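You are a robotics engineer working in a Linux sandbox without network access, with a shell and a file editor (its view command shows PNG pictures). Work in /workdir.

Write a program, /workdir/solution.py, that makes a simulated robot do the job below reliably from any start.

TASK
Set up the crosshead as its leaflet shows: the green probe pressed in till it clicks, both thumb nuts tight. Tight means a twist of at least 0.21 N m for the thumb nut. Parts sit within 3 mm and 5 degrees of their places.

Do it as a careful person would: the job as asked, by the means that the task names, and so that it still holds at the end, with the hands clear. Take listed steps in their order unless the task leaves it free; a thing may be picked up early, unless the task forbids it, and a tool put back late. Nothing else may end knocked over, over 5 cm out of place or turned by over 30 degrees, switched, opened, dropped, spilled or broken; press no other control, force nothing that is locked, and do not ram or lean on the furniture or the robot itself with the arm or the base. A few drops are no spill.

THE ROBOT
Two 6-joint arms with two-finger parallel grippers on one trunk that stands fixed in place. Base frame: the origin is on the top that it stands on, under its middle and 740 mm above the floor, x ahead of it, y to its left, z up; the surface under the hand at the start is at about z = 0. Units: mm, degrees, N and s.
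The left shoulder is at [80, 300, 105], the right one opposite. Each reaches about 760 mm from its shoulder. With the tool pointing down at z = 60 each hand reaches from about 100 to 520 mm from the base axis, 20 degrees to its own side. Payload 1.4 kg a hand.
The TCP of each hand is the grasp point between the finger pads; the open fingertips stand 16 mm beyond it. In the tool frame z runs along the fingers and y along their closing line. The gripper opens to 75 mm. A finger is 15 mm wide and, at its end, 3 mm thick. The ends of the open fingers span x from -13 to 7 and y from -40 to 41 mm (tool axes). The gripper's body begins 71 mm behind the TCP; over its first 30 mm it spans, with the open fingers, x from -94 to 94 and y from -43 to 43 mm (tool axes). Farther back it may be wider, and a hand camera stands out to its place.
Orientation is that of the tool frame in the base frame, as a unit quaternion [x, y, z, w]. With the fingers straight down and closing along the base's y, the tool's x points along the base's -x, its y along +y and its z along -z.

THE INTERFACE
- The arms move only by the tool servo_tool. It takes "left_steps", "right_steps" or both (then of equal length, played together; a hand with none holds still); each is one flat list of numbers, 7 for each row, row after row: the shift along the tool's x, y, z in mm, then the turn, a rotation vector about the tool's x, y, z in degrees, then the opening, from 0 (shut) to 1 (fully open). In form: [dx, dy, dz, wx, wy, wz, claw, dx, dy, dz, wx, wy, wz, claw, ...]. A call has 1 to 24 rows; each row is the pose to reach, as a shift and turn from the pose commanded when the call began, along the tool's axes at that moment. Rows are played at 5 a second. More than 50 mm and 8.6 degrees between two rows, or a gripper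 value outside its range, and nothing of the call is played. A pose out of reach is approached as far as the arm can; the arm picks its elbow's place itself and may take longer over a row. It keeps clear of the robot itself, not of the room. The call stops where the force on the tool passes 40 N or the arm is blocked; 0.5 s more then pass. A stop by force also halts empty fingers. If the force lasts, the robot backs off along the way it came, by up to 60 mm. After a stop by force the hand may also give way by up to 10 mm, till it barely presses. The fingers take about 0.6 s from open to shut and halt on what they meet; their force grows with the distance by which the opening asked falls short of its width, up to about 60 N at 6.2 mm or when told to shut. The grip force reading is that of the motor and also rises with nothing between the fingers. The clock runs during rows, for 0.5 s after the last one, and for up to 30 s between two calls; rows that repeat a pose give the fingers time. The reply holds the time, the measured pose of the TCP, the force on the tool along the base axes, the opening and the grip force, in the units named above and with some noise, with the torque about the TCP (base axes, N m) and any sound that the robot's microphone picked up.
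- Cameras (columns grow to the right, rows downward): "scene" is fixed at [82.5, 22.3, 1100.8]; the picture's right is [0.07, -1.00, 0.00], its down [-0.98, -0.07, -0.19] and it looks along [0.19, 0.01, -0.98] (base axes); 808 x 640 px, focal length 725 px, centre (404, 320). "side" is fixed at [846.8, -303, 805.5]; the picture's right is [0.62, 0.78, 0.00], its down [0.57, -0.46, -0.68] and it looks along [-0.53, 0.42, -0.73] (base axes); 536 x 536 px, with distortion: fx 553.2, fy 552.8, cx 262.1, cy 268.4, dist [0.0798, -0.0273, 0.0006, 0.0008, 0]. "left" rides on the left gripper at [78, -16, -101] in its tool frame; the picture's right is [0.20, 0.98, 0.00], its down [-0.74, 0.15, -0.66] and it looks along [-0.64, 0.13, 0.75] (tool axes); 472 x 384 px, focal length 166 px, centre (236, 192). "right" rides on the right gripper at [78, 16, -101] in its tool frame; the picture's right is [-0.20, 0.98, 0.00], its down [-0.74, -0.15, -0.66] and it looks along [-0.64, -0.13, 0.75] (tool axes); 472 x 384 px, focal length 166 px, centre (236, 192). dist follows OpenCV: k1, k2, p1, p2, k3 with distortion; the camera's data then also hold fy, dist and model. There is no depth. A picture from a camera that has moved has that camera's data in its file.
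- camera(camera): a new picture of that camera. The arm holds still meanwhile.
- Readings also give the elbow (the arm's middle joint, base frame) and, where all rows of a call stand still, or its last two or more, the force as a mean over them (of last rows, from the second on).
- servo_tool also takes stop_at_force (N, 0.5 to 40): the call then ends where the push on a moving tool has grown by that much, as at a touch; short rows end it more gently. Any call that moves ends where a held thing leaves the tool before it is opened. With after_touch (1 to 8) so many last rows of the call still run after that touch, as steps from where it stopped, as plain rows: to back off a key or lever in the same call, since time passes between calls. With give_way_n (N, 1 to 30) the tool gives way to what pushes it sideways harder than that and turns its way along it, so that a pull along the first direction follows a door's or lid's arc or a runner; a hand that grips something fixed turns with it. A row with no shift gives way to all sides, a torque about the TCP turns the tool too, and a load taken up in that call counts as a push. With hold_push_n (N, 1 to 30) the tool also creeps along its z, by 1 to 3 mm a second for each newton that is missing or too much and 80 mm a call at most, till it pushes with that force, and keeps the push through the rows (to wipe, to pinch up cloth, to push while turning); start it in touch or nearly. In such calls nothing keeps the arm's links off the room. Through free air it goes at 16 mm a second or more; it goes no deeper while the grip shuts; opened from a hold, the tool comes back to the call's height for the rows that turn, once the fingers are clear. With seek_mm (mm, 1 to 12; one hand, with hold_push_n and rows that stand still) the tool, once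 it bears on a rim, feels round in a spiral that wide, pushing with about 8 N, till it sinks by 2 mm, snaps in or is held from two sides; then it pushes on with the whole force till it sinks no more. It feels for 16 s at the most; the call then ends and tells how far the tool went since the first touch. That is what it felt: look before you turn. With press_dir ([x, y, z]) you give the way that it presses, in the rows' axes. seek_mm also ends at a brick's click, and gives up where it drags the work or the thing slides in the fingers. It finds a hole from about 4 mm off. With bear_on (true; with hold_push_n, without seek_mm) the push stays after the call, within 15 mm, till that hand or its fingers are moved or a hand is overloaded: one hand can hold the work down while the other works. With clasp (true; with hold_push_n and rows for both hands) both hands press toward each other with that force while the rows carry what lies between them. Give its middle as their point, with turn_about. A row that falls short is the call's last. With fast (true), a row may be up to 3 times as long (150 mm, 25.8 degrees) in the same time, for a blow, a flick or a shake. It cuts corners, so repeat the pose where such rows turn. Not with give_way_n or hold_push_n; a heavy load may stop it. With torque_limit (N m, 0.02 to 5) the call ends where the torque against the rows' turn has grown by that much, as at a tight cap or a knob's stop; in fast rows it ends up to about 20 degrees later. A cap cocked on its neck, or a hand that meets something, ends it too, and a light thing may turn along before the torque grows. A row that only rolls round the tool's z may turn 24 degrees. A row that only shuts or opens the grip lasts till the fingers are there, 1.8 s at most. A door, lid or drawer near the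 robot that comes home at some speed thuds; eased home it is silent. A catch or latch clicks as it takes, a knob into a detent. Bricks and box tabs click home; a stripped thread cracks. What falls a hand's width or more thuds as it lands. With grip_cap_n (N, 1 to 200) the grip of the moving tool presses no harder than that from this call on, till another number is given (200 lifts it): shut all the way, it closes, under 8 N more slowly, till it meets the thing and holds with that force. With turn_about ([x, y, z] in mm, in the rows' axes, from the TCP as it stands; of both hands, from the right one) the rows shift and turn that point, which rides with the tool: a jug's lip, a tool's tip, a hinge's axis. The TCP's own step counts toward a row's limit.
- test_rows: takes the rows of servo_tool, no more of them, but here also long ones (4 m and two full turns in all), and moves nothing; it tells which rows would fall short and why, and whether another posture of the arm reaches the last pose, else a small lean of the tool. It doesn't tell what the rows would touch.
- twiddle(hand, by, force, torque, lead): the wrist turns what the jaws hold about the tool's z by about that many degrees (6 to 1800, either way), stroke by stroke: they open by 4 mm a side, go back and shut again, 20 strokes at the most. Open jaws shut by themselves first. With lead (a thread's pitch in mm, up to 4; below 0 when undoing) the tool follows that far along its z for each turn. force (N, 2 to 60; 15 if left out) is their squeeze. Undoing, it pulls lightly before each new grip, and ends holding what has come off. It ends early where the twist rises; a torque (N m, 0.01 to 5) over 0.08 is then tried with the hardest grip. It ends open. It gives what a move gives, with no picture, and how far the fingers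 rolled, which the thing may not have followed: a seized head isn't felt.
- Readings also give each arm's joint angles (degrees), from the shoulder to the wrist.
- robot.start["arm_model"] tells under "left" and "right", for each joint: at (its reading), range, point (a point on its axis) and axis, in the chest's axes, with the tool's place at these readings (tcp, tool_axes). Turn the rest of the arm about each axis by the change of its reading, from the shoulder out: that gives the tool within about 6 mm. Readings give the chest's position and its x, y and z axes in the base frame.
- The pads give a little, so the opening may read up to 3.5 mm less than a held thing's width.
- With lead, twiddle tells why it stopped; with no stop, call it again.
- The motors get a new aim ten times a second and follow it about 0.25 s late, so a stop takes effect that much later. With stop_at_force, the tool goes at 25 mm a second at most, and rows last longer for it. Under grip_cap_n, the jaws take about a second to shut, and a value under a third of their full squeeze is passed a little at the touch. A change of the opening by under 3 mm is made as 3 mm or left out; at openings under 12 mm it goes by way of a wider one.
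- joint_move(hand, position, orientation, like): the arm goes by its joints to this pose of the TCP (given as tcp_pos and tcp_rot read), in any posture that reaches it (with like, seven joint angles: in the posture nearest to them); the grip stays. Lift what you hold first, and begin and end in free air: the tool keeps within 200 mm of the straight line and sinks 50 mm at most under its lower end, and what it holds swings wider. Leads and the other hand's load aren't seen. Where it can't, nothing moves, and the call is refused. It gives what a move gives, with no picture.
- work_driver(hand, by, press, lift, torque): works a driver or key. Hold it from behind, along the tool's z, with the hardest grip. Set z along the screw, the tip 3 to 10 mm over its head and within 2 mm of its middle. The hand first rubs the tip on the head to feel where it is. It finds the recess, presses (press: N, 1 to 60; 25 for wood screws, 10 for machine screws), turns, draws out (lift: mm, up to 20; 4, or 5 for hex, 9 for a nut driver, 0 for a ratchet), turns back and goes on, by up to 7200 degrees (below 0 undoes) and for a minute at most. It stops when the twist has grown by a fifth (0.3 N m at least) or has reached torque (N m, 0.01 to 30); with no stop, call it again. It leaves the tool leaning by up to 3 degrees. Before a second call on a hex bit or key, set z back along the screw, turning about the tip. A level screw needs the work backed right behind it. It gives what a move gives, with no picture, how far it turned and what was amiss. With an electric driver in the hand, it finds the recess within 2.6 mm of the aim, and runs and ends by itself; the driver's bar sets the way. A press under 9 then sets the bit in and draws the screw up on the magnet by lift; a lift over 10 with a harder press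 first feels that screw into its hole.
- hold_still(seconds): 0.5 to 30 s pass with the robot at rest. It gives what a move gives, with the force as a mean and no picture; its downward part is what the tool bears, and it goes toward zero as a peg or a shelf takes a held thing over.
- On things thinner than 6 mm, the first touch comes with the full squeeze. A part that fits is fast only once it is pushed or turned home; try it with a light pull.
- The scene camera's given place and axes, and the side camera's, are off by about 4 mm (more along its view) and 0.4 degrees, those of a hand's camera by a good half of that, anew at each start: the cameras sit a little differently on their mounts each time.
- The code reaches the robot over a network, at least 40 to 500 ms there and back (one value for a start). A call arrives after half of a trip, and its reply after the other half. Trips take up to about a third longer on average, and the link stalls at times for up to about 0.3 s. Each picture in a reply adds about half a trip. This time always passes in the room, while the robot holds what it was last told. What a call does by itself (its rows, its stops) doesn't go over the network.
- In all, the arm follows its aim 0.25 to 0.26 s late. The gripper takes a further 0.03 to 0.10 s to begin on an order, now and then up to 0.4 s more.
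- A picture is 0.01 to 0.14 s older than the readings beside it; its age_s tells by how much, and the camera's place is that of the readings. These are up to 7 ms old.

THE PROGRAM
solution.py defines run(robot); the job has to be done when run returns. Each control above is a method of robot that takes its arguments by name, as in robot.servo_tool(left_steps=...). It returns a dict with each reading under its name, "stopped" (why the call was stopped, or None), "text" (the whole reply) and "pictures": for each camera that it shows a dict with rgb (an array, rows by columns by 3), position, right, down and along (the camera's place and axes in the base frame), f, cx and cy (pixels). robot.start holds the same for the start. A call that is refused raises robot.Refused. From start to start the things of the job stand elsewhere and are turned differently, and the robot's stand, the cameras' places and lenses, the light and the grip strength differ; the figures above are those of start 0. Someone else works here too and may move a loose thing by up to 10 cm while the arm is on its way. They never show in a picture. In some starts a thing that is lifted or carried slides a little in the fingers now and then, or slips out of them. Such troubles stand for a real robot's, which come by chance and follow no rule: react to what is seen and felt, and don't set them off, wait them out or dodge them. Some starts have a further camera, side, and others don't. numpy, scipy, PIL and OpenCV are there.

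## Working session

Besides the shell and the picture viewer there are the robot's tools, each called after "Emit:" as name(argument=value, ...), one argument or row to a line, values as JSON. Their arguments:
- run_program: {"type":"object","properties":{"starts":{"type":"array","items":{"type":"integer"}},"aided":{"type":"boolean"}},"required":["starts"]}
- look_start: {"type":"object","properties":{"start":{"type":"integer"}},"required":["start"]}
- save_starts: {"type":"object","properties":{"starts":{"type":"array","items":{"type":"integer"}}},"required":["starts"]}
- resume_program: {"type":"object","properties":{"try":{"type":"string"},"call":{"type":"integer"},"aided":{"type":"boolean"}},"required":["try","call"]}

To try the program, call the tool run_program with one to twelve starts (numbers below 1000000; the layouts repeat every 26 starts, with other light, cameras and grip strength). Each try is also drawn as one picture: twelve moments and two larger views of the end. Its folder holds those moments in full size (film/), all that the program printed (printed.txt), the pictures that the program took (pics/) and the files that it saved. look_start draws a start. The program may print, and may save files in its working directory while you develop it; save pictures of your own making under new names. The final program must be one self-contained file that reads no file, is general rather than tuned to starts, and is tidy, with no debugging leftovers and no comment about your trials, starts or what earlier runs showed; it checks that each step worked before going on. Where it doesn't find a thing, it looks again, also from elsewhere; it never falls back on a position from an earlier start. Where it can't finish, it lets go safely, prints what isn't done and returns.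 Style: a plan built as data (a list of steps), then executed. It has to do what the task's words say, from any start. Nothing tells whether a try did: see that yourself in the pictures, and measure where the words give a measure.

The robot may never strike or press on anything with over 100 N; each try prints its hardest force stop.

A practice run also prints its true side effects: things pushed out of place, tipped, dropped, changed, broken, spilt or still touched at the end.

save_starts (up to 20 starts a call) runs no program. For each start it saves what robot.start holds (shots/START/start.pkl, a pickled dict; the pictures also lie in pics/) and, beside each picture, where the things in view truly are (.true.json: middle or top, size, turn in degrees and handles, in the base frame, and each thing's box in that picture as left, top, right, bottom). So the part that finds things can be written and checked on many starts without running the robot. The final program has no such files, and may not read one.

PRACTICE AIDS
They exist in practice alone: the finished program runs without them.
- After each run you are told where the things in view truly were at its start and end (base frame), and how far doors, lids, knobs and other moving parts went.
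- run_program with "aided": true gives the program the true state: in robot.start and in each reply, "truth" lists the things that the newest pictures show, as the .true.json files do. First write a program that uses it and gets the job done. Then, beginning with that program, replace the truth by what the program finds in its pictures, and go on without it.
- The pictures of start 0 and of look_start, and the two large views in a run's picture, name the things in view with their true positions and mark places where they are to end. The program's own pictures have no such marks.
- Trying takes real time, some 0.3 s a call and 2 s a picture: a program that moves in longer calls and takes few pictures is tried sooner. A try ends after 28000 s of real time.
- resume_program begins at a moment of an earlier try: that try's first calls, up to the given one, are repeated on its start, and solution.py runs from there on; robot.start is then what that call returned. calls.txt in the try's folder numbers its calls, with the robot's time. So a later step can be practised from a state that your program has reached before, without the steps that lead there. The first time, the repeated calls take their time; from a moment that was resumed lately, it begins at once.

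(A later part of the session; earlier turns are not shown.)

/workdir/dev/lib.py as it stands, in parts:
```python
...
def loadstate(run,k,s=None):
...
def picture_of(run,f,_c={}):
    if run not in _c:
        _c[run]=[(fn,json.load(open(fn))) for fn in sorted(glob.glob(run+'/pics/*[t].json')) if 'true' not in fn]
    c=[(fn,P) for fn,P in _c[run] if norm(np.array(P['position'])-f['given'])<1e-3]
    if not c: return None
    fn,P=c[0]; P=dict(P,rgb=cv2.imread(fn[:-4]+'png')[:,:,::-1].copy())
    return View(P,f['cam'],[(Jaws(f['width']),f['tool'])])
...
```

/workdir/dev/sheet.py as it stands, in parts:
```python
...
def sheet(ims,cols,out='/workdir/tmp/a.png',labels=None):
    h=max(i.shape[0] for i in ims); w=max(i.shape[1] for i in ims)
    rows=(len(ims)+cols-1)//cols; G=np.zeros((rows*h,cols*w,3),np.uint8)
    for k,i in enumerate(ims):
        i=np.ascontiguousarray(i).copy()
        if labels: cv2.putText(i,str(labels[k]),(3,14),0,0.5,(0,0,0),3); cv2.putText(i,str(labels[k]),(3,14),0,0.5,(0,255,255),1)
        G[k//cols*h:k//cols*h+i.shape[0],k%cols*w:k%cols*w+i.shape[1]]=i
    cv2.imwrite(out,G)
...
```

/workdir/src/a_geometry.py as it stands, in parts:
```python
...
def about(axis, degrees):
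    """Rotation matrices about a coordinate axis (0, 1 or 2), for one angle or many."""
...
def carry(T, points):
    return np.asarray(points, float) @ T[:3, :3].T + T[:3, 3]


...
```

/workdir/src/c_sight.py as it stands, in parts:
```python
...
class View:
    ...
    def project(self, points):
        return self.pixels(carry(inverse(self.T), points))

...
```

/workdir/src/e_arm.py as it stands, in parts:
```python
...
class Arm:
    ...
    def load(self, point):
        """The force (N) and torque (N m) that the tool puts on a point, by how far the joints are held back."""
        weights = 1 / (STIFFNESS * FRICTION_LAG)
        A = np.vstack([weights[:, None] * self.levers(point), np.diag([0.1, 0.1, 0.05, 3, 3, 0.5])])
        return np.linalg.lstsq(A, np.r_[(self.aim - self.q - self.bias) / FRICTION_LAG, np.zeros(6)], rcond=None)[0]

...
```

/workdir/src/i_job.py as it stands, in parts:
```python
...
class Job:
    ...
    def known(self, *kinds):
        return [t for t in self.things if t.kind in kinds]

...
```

```bash
cd /workdir; grep -v -E " (found|calibrated|option) " runs/070_start45/log.txt | sed -E 's/ +/ /g' | awk '$1>=70 && $1<=126' | cut -c1-200; grep -E "locate nut" runs/070_start240/log.txt; cat dev/sheet.py; ls runs/070_start97/pics | head -80 | tr '\n' ' '
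```

```text
70 t134 NUT DOWN 1
70 t134 NUTS ([675.0, 10.0], 680)
70 t134 hold nut right 19.47 tilt 53 [5.03 0. 9.86] 20 bank 0.17
72 t144 swept left [ -0.19 -15.3 57.03 -29.71 89.62 -0.19] [ 0.06 0.47 -0.4 -0.23 0.17 0.17] [-2.27 -0.38 0.08] False
74 t151 swept right [30.41 42.15 63.26 16.69 91.1 13.5 ] [ 0.16 0.61 -0.45 0.43 0.05 -0.02] [-1.8 0.25 -0.65] False
75 t151 #24 locate nut agree 0.92 n 62
75 t151 sighted nut [672.81 9.17 1.33] [675.44 9.63 0.01] 0.95 [674.99 9.5 0.24] 0.95
76 t156 swept right [26.6 66.39 35.7 20.74 88.09 10.73] [ 0.02 -0.45 0.15 -0.46 -0.27 0.06] [ 0.27 -2.9 -7.78] False
77 t156 unsteady [-1.5 2.18 0.74]
79 t157 #25 locate nut agree 0.77 n 78
79 t157 sighted nut [673.43 8.2 0.01] [673.56 8.22 0.01] 0.78 [673.45 8.2 0.02] 0.77
87 t165 at grasp [-1.72 0.44 -1.85 -0.09 0.08 -0.09] [-6.6 -3.2 0.6]
88 t166 shut 0.00 43.00 [-6.12 1.22 -2.82 -0.42 -0.61 -0.18] [0.17 0.23 0.39]
88 t166 TROUBLE the fingers missed the nut
92 t176 swept right [-75.17 -33.97 86.38 81.9 89.49 -0.91] [ 0.15 -0.6 0.71 0.14 0.79 0.76] [ 0.46 -0.66 3.73] False
93 t182 swept left [-74.97 -35.11 87.96 80.96 90.1 0.31] [-0.05 0.06 0.06 0.32 0.19 -0.08] [-0.02 -0.28 0.57] False
95 t189 swept right [-139.86 -35.05 88.12 80.77 90.67 0.93] [-0.05 -0.13 -0.06 0.33 -0.09 -0.14] [-1.03 0.27 0.05] False
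96 t192 swept left [-139.28 -34.9 87.91 81.01 90.61 0.07] [-0.76 -0.01 0.13 0.3 -0.45 -0.16] [0.05 0.5 0.06] False
100 t207 swept left [ -0.86 -14.93 56.75 -29.67 89.31 0.46] [ 0.78 0.28 -0.06 -0.43 0.29 -0.6 ] [0.26 0.27 0.01] False
101 t211 STOPPED stopped in row 18 (right hand): the force on the tool passed its limit at 40 N (the readings are from after the stop); the commanded pose is now the measured one
101 t211 swept right [-57.96 0.18 65.11 72.52 108.39 15.44] [ 0.2 0.05 -0.21 0.44 -0.02 0.04] [-440.4 -578.57 218.22] False
101 t211 TROUBLE the right arm fell short: stopped in row 18 (right hand): the force on the tool passed its limit at 40 N (the readings are from after the stop); the commanded pose is now the measured
102 t212 anchored False [-57.98 0.14 65.23 72.43 108.07 15.09] [-57.76 0.23 64.9 72.96 108.37 15.48]
103 t214 swept right [-74.76 -35.23 87.91 81.34 89.87 -0.32] [-0.24 0.07 0.07 0.29 -0.1 0.15] [0.22 2.17 0.19] False
104 t215 anchored False [ -0.83 -14.91 56.76 -29.68 89.4 0.46] [ -0.61 -14.82 56.79 -29.77 89.52 0.25]
105 t221 swept left [-75.65 -35.25 88.04 80.9 89.74 -0.87] [0.69 0.16 0.2 0.21 0.68 0.46] [-1.83 0.01 0.67] False
107 t228 swept right [-139.87 -35. 88.04 80.92 90.15 0.54] [-0.28 0.14 0. 0.27 -0.21 -0.29] [-0.03 -0.45 -0.01] False
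108 t231 swept left [-138.86 -34.57 88.2 80.98 90.95 0.71] [-0.71 -0.19 -0.01 0.18 -0.37 -0.2 ] [-0.42 1.82 -2.2 ] False
112 t246 swept left [ 0.05 -15.12 57.02 -29.98 89.49 -0.19] [ 0.1 0.32 -0.32 -0.24 0.11 -0.12] [-1.28 -1.48 0.11] False
113 t250 STOPPED stopped in row 20 (right hand): the force on the tool passed its limit at 40 N (the readings are from after the stop); the commanded pose is now the measured one
113 t250 swept right [-46.49 5.86 62.66 66.62 105.47 12.52] [-0.02 0.18 -0.18 0.28 -0.04 -0.1 ] [-347.32 -574.8 210.04] False
113 t250 TROUBLE the right arm fell short: stopped in row 20 (right hand): the force on the tool passed its limit at 40 N (the readings are from after the stop); the commanded pose is now the measured
114 t251 anchored False [-46.35 5.88 62.99 66.41 105.5 12.4 ] [-46.51 6.03 62.48 66.89 105.43 12.42]
115 t254 swept right [-75.03 -34.65 87.37 81.49 89.74 -0.71] [-0.19 -0.37 0.65 -0.01 0.03 0.42] [-0.01 0.44 1.25] False
116 t254 anchored False [ -0.23 -15.18 56.99 -29.9 89.43 -0.09] [ -0.03 -15.04 56.91 -30.02 89.6 -0.19]
117 t260 swept left [-75.5 -35.17 87.99 80.81 90.13 -0.03] [0.21 0.04 0.1 0.35 0.18 0.09] [-1.74 0.62 0.92] False
119 t267 swept right [-140.22 -35.39 88.4 80.49 90.13 0.45] [ 0.02 0.16 -0. 0.35 -0.03 0.08] [-0.69 0.24 0.02] False
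120 t270 swept left [-139.48 -34.77 88.04 81.08 90.29 0.02] [-0.51 -0.14 0.06 0.2 -0.15 0.09] [ 0.05 0.88 -1.02] False
124 t284 swept left [ -0.01 -14.96 56.99 -29.93 89.79 -0.11] [ 0.11 0.19 -0.31 -0.24 -0.02 0.2 ] [ 0.73 -0.48 -0.25] False
125 t288 STOPPED stopped in row 16 (right hand): the force on the tool passed its limit at 40 N (the readings are from after the stop); the commanded pose is now the measured one
125 t288 swept right [-63.64 -2.04 67. 72.48 107.01 14.6 ] [ 0.13 0.2 -0.04 0.29 0.04 0.06] [-472.08 -580.19 218.86] False
125 t288 TROUBLE the right arm fell short: stopped in row 16 (right hand): the force on the tool passed its limit at 40 N (the readings are from after the stop); the commanded pose is now the measured
126 t289 anchored False [-63.43 -2.09 67.5 72.36 107.23 14.6 ] [-63.51 -1.83 66.96 72.77 107.05 14.66]
37 t89 #13 locate nut agree 0.95 n 66
39 t91 #14 locate nut agree 0.92 n 78
60 t146 #17 locate nut agree 0.73 n 61
62 t148 #18 locate nut agree 0.04 n 52
62 t148 #19 locate nut agree 0.11 n 65
107 t295 #20 locate nut agree 0.75 n 66
111 t299 #21 locate nut agree 0.10 n 63
111 t299 #22 locate nut agree 0.25 n 34
161 t446 #23 locate nut agree 0.92 n 62
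163 t450 #24 locate nut agree 0.76 n 16
183 t518 #25 locate nut agree 0.49 n 66
183 t518 #26 locate nut agree 0.49 n 66
201 t575 #27 locate nut agree 0.56 n 66
201 t575 #28 locate nut agree 0.59 n 65
203 t579 #29 locate nut agree 0.41 n 82
203 t579 #30 locate nut agree 0.56 n 46
212 t617 #31 locate nut agree 0.92 n 63
214 t619 #32 locate nut agree 0.76 n 32
import sys,cv2,numpy as np,glob,os
def sheet(ims,cols,out='/workdir/tmp/a.png',labels=None):
    h=max(i.shape[0] for i in ims); w=max(i.shape[1] for i in ims)
    rows=(len(ims)+cols-1)//cols; G=np.zeros((rows*h,cols*w,3),np.uint8)
    for k,i in enumerate(ims):
        i=np.ascontiguousarray(i).copy()
        if labels: cv2.putText(i,str(labels[k]),(3,14),0,0.5,(0,0,0),3); cv2.putText(i,str(labels[k]),(3,14),0,0.5,(0,255,255),1)
        G[k//cols*h:k//cols*h+i.shape[0],k%cols*w:k%cols*w+i.shape[1]]=i
    cv2.imwrite(out,G)
if __name__=='__main__':
    cols=int(sys.argv[1]); sc=float(sys.argv[2]); fs=sys.argv[3:]
    sheet([cv2.resize(cv2.imread(f),None,fx=sc,fy=sc,interpolation=cv2.INTER_CUBIC if sc>1 else cv2.INTER_AREA) for f in fs],cols,labels=[os.path.basename(f)[:-4] for f in fs])
000_left.json 000_left.png 000_right.json 000_right.png 000_scene.json 000_scene.png 000_side.json 000_side.png 004_scene.json 004_scene.png 005_scene.json 005_scene.png 009_scene.json 009_scene.png 016_right.json 016_right.png 019_right.json 019_right.png 021_right.json 021_right.png 024_right.json 024_right.png 026_right.json 026_right.png 029_right.json 029_right.png 035_left.json 035_left.png 037_left.json 037_left.png 040_left.json 040_left.png 042_left.json 042_left.png 045_left.json 045_left.png 047_left.json 047_left.png 050_left.json 050_left.png 052_left.json 052_left.png 059_left.json 059_left.png 064_left.json 064_left.png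 079_right.json 079_right.png 081_right.json 081_right.png 090_scene.json 090_scene.png 094_scene.json 094_scene.png 095_side.json 095_side.png 099_scene.json 099_scene.png 103_left.json 103_left.png 105_left.json 105_left.png 107_left.json 107_left.png 110_left.json 110_left.png 112_left.json 112_left.png 114_left.json 114_left.png 117_left.json 117_left.png 119_left.json 119_left.png 121_left.json 121_left.png 126_right.json 126_right.png 128_right.json 128_right.png 
```

```bash
cd /workdir/runs; python ../dev/sheet.py 5 1 070_start97/f018.jpg 070_start97/f019.jpg 070_start97/f020.jpg 070_start45/f024.jpg 070_start45/f025.jpg 070_start240/f017.jpg 070_start240/f018.jpg 070_start240/f020.jpg 070_start240/f021.jpg 070_start240/f023.jpg 070_start240/f024.jpg 070_start240/f025.jpg 070_start240/f027.jpg 070_start240/f029.jpg 070_start240/f030.jpg
```

```text
(no output)
```

View /workdir/tmp/a.png

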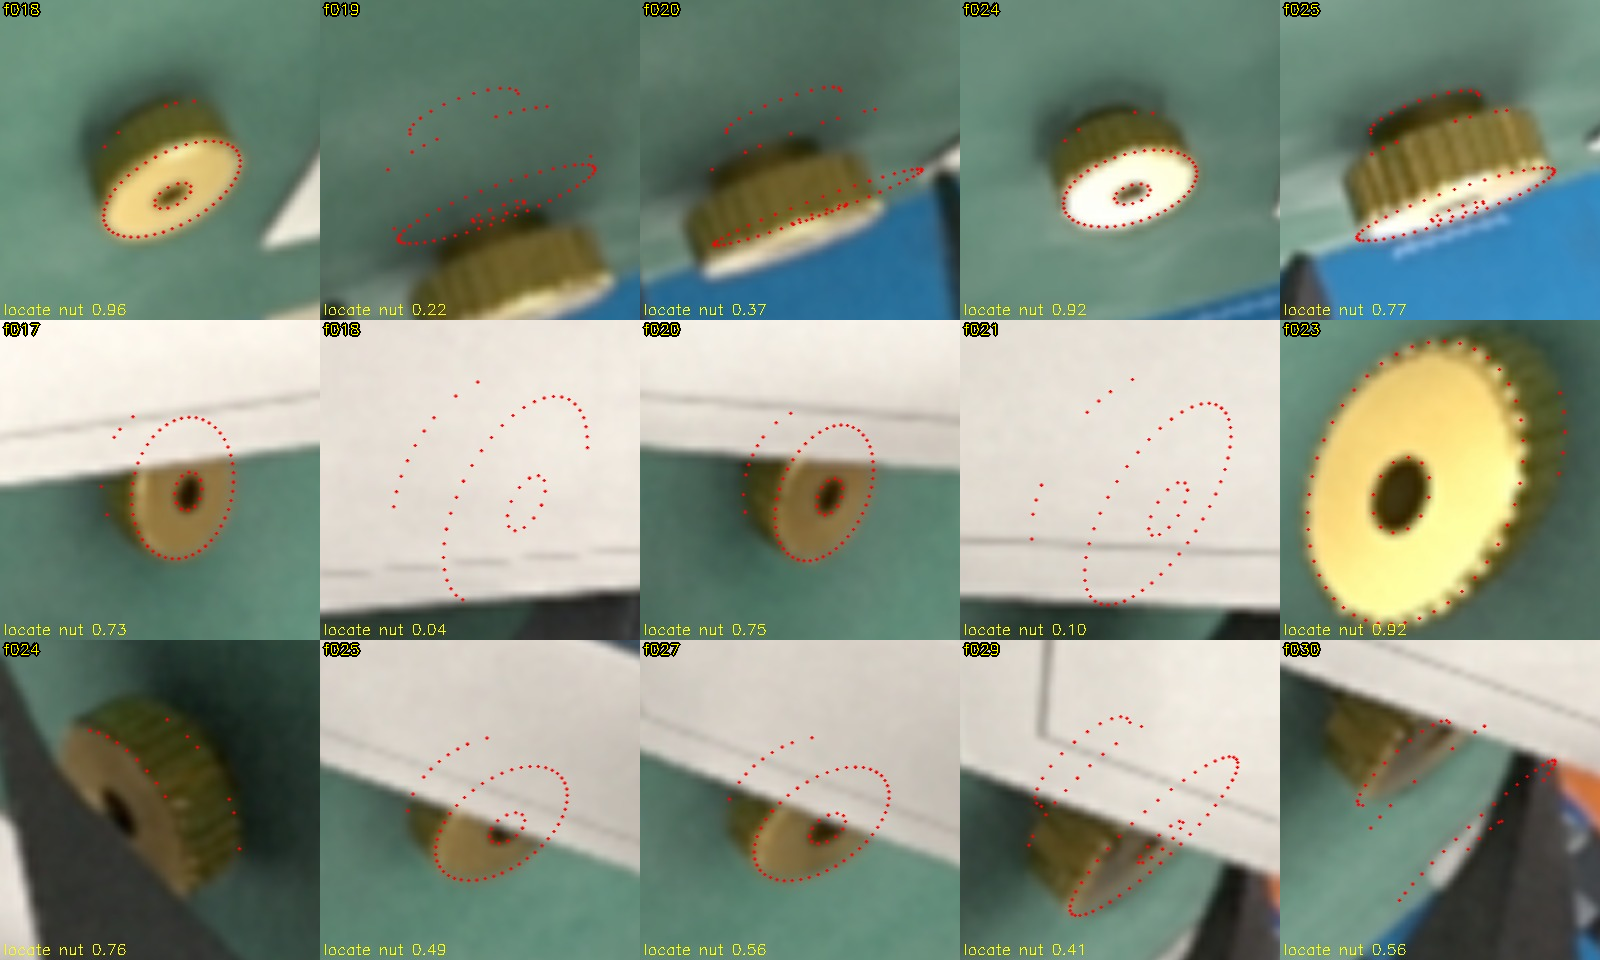

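View /workdir/runs/070_start45/film.png

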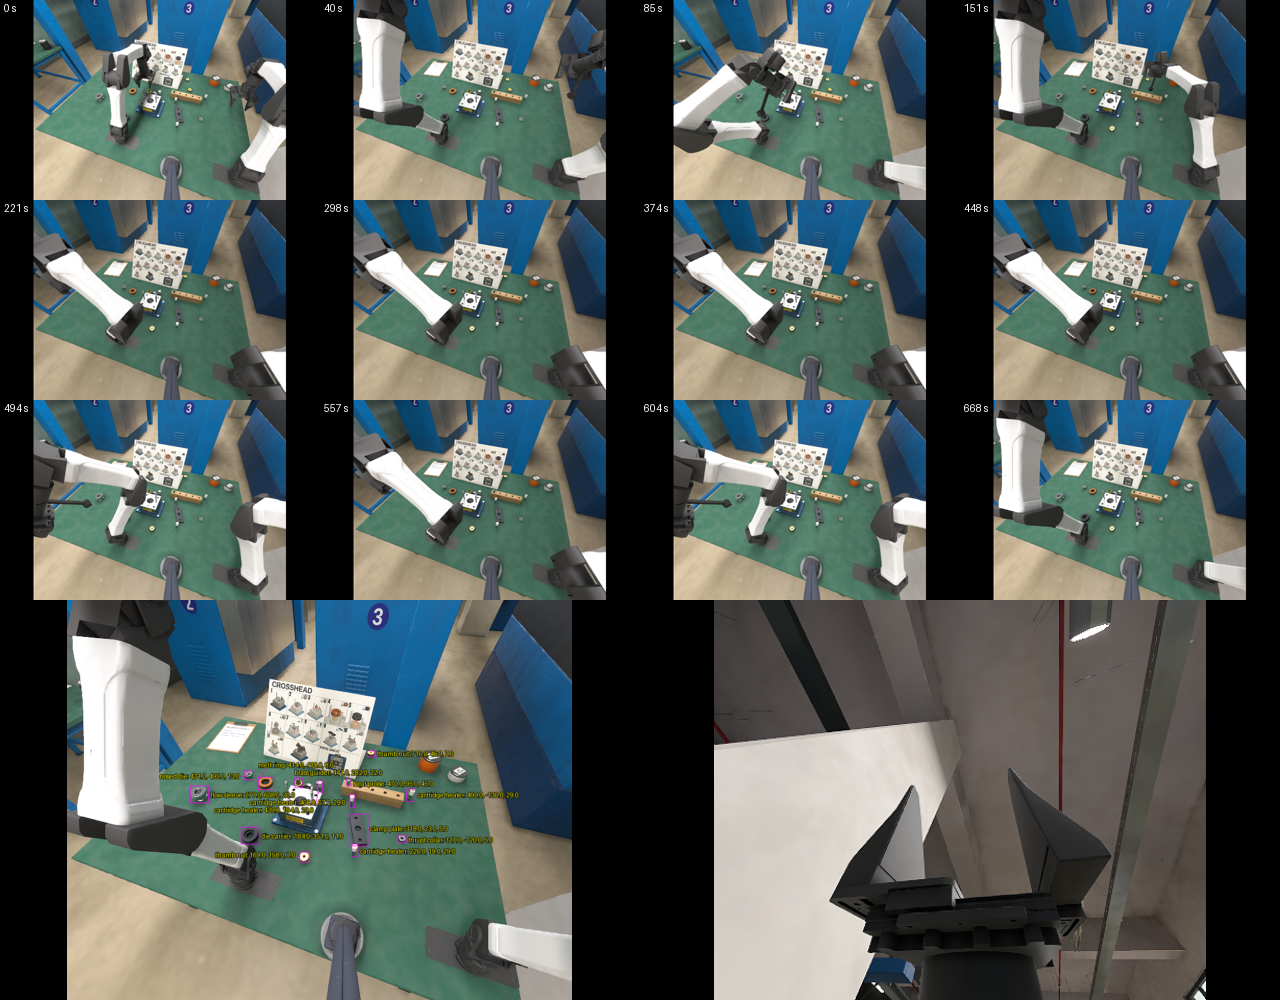

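```bash
cd /workdir; grep -A1 STOPPED runs/070_start45/log.txt | grep swept | sed -E 's/ +/ /g' | cut -c1-150; grep -v -E " (found|calibrated|option) " runs/070_start97/log.txt | sed -E 's/ +/ /g' | awk '$1>=56 && $1<=66' | cut -c1-200; ls runs/070_start45/pics | grep png | tr '\n' ' '; cat runs/070_start45/pics/000_scene.json; echo; grep -h -A1 "STOPPED.*40 N" runs/0[4-6]*/log.txt | grep swept | sed -E 's/ +/ /g' | cut -c1-150; grep -l "fell short: stopped" runs/0[4-6]*/log.txt
```

```text
101 t211 swept right [-57.96 0.18 65.11 72.52 108.39 15.44] [ 0.2 0.05 -0.21 0.44 -0.02 0.04] [-440.4 -578.57 218.22] False
113 t250 swept right [-46.49 5.86 62.66 66.62 105.47 12.52] [-0.02 0.18 -0.18 0.28 -0.04 -0.1 ] [-347.32 -574.8 210.04] False
125 t288 swept right [-63.64 -2.04 67. 72.48 107.01 14.6 ] [ 0.13 0.2 -0.04 0.29 0.04 0.06] [-472.08 -580.19 218.86] False
137 t327 swept right [-56.95 0.61 64.38 72.29 106.99 14.59] [ 0. 0.15 -0.1 0.13 -0.01 0.02] [-430.31 -577.3 219.6 ] False
149 t364 swept right [-58.17 -0.11 65.68 72.19 108.83 15.83] [-0.18 0.06 -0.01 0.16 -0.1 -0.04] [-442.39 -579.05 217.58] False
161 t401 swept right [-54.84 1.05 65.07 71.08 107.92 14.7 ] [-0.2 0.18 -0.19 0.13 -0.15 -0.09] [-418.45 -577.43 216.4 ] False
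173 t438 swept right [-53.71 2.07 64.04 71.67 106.93 15.34] [-0.18 0.16 -0.23 0.1 -0.16 -0.1 ] [-408.07 -574.97 214.68] False
185 t475 swept right [-63.72 -1.97 67.51 72.41 107.23 15.35] [ 0.29 0.19 -0.2 0.2 0.19 0.13] [-472.46 -580.53 215.97] False
197 t509 swept right [-90.21 -9.67 76.41 65.09 92.31 2.44] [ 0.24 -0.04 -0.08 0.11 0.12 0.02] [-585.92 -585.49 215.52] False
209 t547 swept right [-50.65 3.25 63.6 70.05 107.29 14.15] [ 0.03 -0.09 -0.23 0.22 0.15 -0.07] [-387.38 -574.87 214.01] False
221 t584 swept right [-56.91 0.31 65.19 72.22 107.89 14.79] [-0.28 -0.07 -0.18 0.16 -0.18 -0.28] [-433.11 -576.82 217.53] False
233 t623 swept right [-50.88 3.79 63.31 69.88 106.99 14.48] [ 0.25 0.02 -0.22 0.22 0.03 0.04] [-385.74 -577.37 212.61] False
245 t661 swept right [-53.78 1.19 65.38 69.99 107.69 14.72] [ 0.63 0.01 -0.18 0.26 0.43 0.22] [-409.81 -577.59 216.05] False
56 t111 NUT DOWN 1
56 t111 NUTS ([677.0, 15.0], 679)
56 t111 hold nut right 19.12 tilt 53 [5.03 0. 9.86] 20 bank 0.17
57 t115 swept left [ 41.51 -15.81 139.42 44.32 48.98 -76.86] [-0.15 -0.4 -0.13 0.05 -0.15 -0.04] [0.46 0.05 0.56] False
59 t123 swept left [ 0.17 -15.35 56.97 -29.8 89.96 -0.24] [-0.47 0.38 -0.18 -0.45 0.09 0.47] [-3.82 -0.55 0.68] False
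61 t130 swept right [23.84 40.34 66.62 15.54 86.58 10.79] [ 0.16 0.53 -0.47 0.43 -0.21 0.13] [-0.89 -1.99 -0.96] False
62 t130 #18 locate nut agree 0.96 n 64
62 t130 sighted nut [675.95 19.11 1.63] [678.66 20.54 0.02] 0.95 [677.93 20.15 0.5 ] 0.95
63 t132 swept right [26.8 66.08 35.08 20.37 88.91 12.23] [ 0.16 0.7 -1.07 1.08 0.19 0.05] [1.47 0.19 2.36] False
64 t132 #19 locate nut agree 0.22 n 81
64 t132 #20 locate nut agree 0.37 n 79
64 t132 TROUBLE the nut is not where it was seen
000_left.png 000_right.png 000_scene.png 000_side.png 005_scene.png 006_scene.png 010_scene.png 011_side.png 018_right.png 021_right.png 023_right.png 025_right.png 029_right.png 031_right.png 034_right.png 036_right.png 039_right.png 041_right.png 047_left.png 049_left.png 052_left.png 054_left.png 057_left.png 059_left.png 062_left.png 064_left.png 074_left.png 080_left.png 094_right.png 096_right.png 098_right.png 116_scene.png 120_scene.png 121_side.png 131_scene.png 134_scene.png 135_side.png 145_scene.png 148_scene.png 149_side.png 158_scene.png 161_scene.png 162_side.png 171_scene.png 174_scene.png 175_side.png 184_scene.png 187_scene.png 188_side.png 197_scene.png 200_scene.png 201_side.png 210_scene.png 213_scene.png 214_side.png 223_scene.png 226_scene.png 227_side.png 235_scene.png 238_scene.png 239_side.png 248_scene.png 251_scene.png 252_side.png 260_scene.png 263_scene.png 264_side.png 272_scene.png 275_scene.png 276_side.png 282_scene.png {"position": [-87.2, 22.9, 638.0], "right": [0.2993, -0.9542, 0.0], "down": [-0.7479, -0.2346, -0.621], "along": [0.5925, 0.1858, -0.7838], "f": 350.5, "cx": 404.0, "cy": 320.0, "age_s": 0.091}
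1526 t2433 swept right [-51.42 3.81 68.17 74.09 95.98 4.42] [ 0.62 -0.02 0.34 -0.04 0.54 0.58] [-317.33 -241.14 128.72] False
runs/060_start225/log.txt
```

```bash
cd /workdir/runs; python ../dev/sheet.py 2 1 070_start45/pics/000_scene.png 070_start45/pics/000_side.png 070_start279/pics/000_scene.png 070_start97/pics/000_side.png; cat 070_start45/pics/000_side.json
```

```text
{"position": [363.9, -454.6, 978.0], "right": [0.9985, 0.0539, 0.0], "down": [0.0424, -0.7868, -0.6158], "along": [-0.0332, 0.6149, -0.7879], "f": 587.0, "cx": 262.1, "cy": 268.4, "fy": 586.5, "dist": [0.0798, -0.0273, 0.0006, 0.0008, 0], "model": "radial", "age_s": 0.081}
```

View /workdir/tmp/a.png

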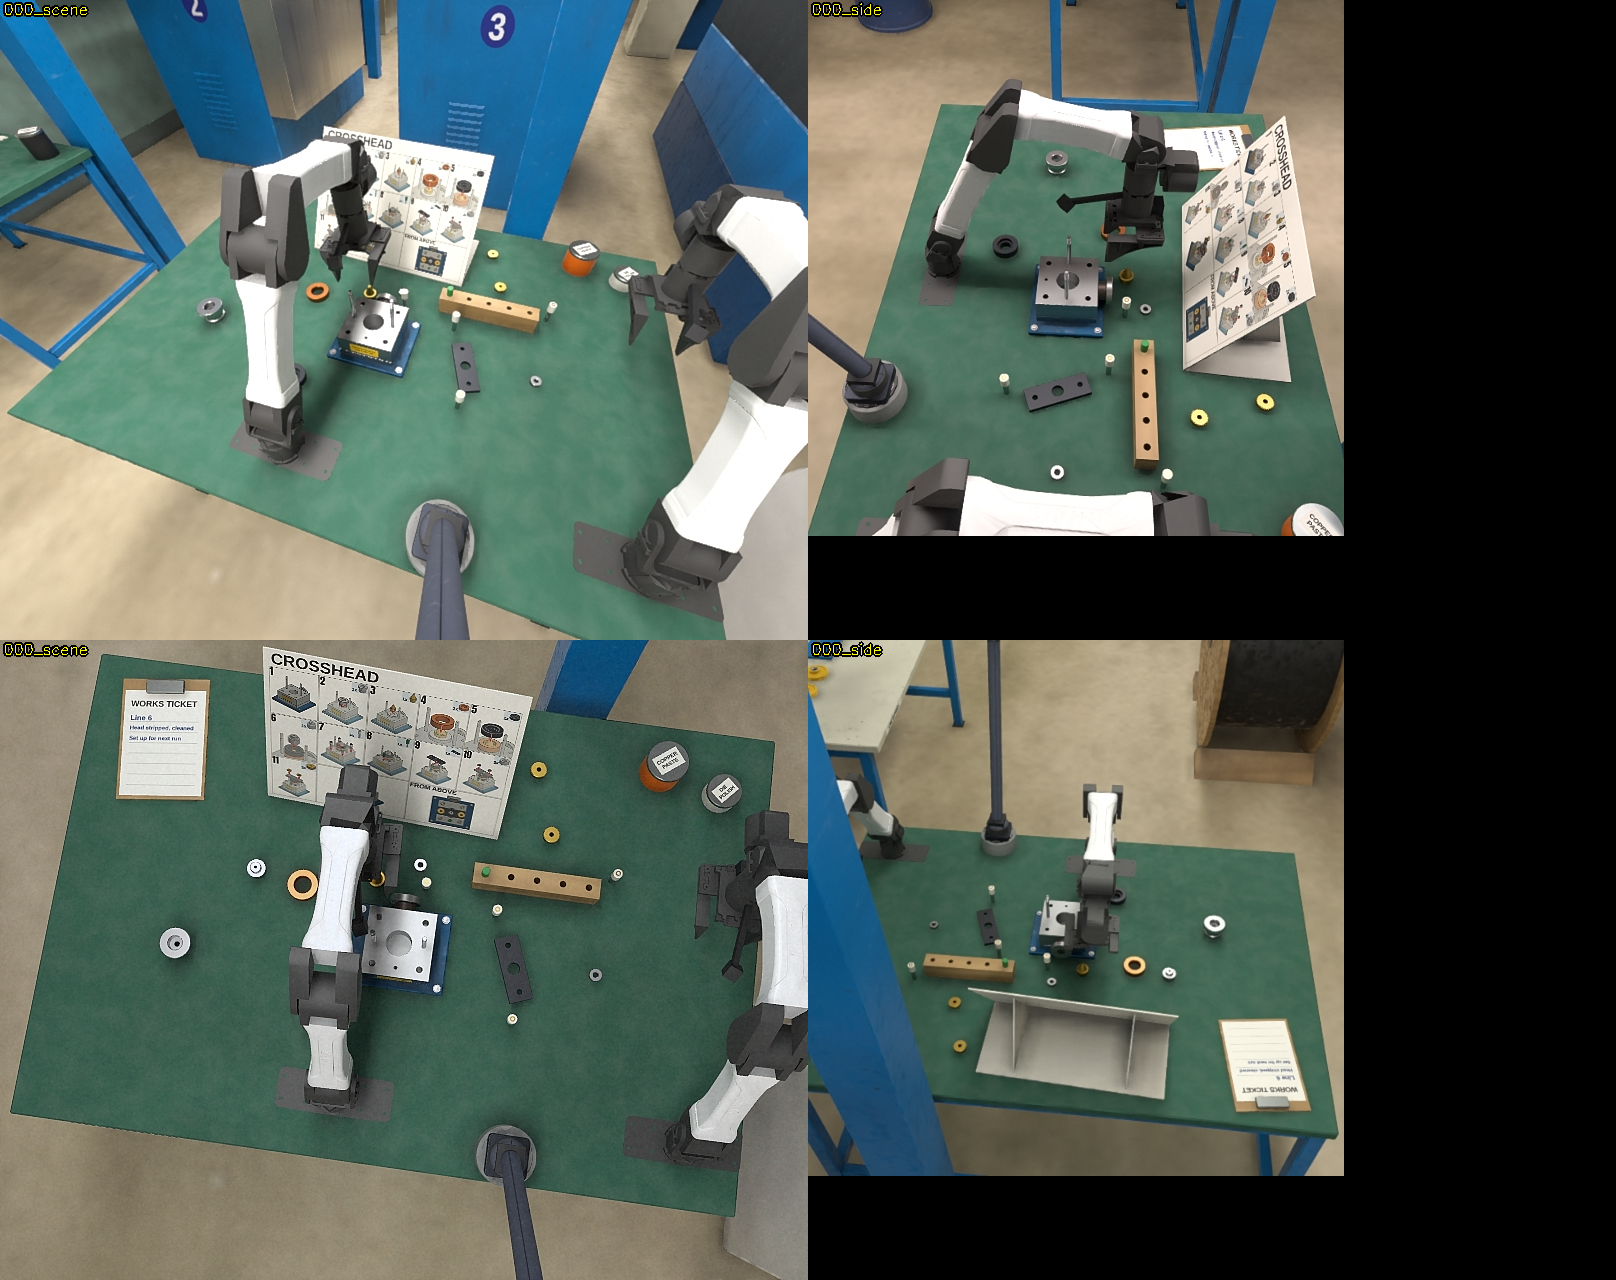

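```bash
cd /workdir/dev; cat > t99.py <<'E'
from lib import *
ims=[]
for run,ids in (('070_start97',(18,19)),('070_start45',(24,25))):
    F=pickle.load(open(f'/workdir/runs/{run}/fits.pkl','rb'))
    job=loadstate(run,4)
    for f in F:
        if f['i'] in ids:
            v=picture_of(f'/workdir/runs/{run}',f)
            im=cv2.resize(np.clip(v.rgb,0,255).astype(np.uint8)[:,:,::-1].copy(),None,fx=1.7,fy=1.7)
            for t in job.known('leaflet','rack','block'):
                for p in v.project(carry(t.T,t.shape.hull)): cv2.circle(im,tuple((p*1.7).astype(int)),3,(0,0,255),-1)
            hor=v.project(np.array([v.T[:3,3]+1e5*about(2,a)[:,0] for a in range(-40,100,3)]))
            for p in hor: cv2.circle(im,tuple(np.clip(p*1.7,-1e4,1e4).astype(int)),2,(255,0,255),-1)
            for p in v.project(np.array([(682,22,14.),(682,22,0)])): cv2.circle(im,tuple((p*1.7).astype(int)),2,(0,255,255),-1)
            ims.append(im); print(run,f['i'],f['cam'][:3,3],f['given'],f['cam'][:3,2])
sheet(ims,2)
E
python t99.py; cat ../runs/070_start97/pics/081_right.json; echo; sed -n 75,84p ../runs/070_start97/calls.txt
```

```text
070_start97 18 [496.85 -65.75 114.46] [496.3 -59.5 119. ] [0.98 0.2  0.03]
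070_start97 19 [550.62  -9.41  43.83] [549.3  -3.5  49.7] [0.98 0.2  0.04]
070_start45 24 [472.42 -20.82 113.48] [475.3  -7.5 120.7] [0.98 0.2  0.03]
070_start45 25 [545.18 -24.88  34.39] [548.3 -11.4  43.3] [0.98 0.21 0.01]
{"position": [549.3, -3.5, 49.7], "right": [-0.2347, 0.9059, 0.3526], "down": [-0.0236, -0.3678, 0.9296], "along": [0.9718, 0.2099, 0.1077], "f": 165.6, "cx": 236.0, "cy": 192.0, "age_s": 0.101}
75 166.0 s camera
76 175.8 s servo_tool
77 180.6 s servo_tool
78 180.6 s camera
79 189.9 s servo_tool
80 193.9 s servo_tool
81 194.0 s camera
82 198.1 s servo_tool
83 198.2 s camera
84 203.2 s servo_tool
```

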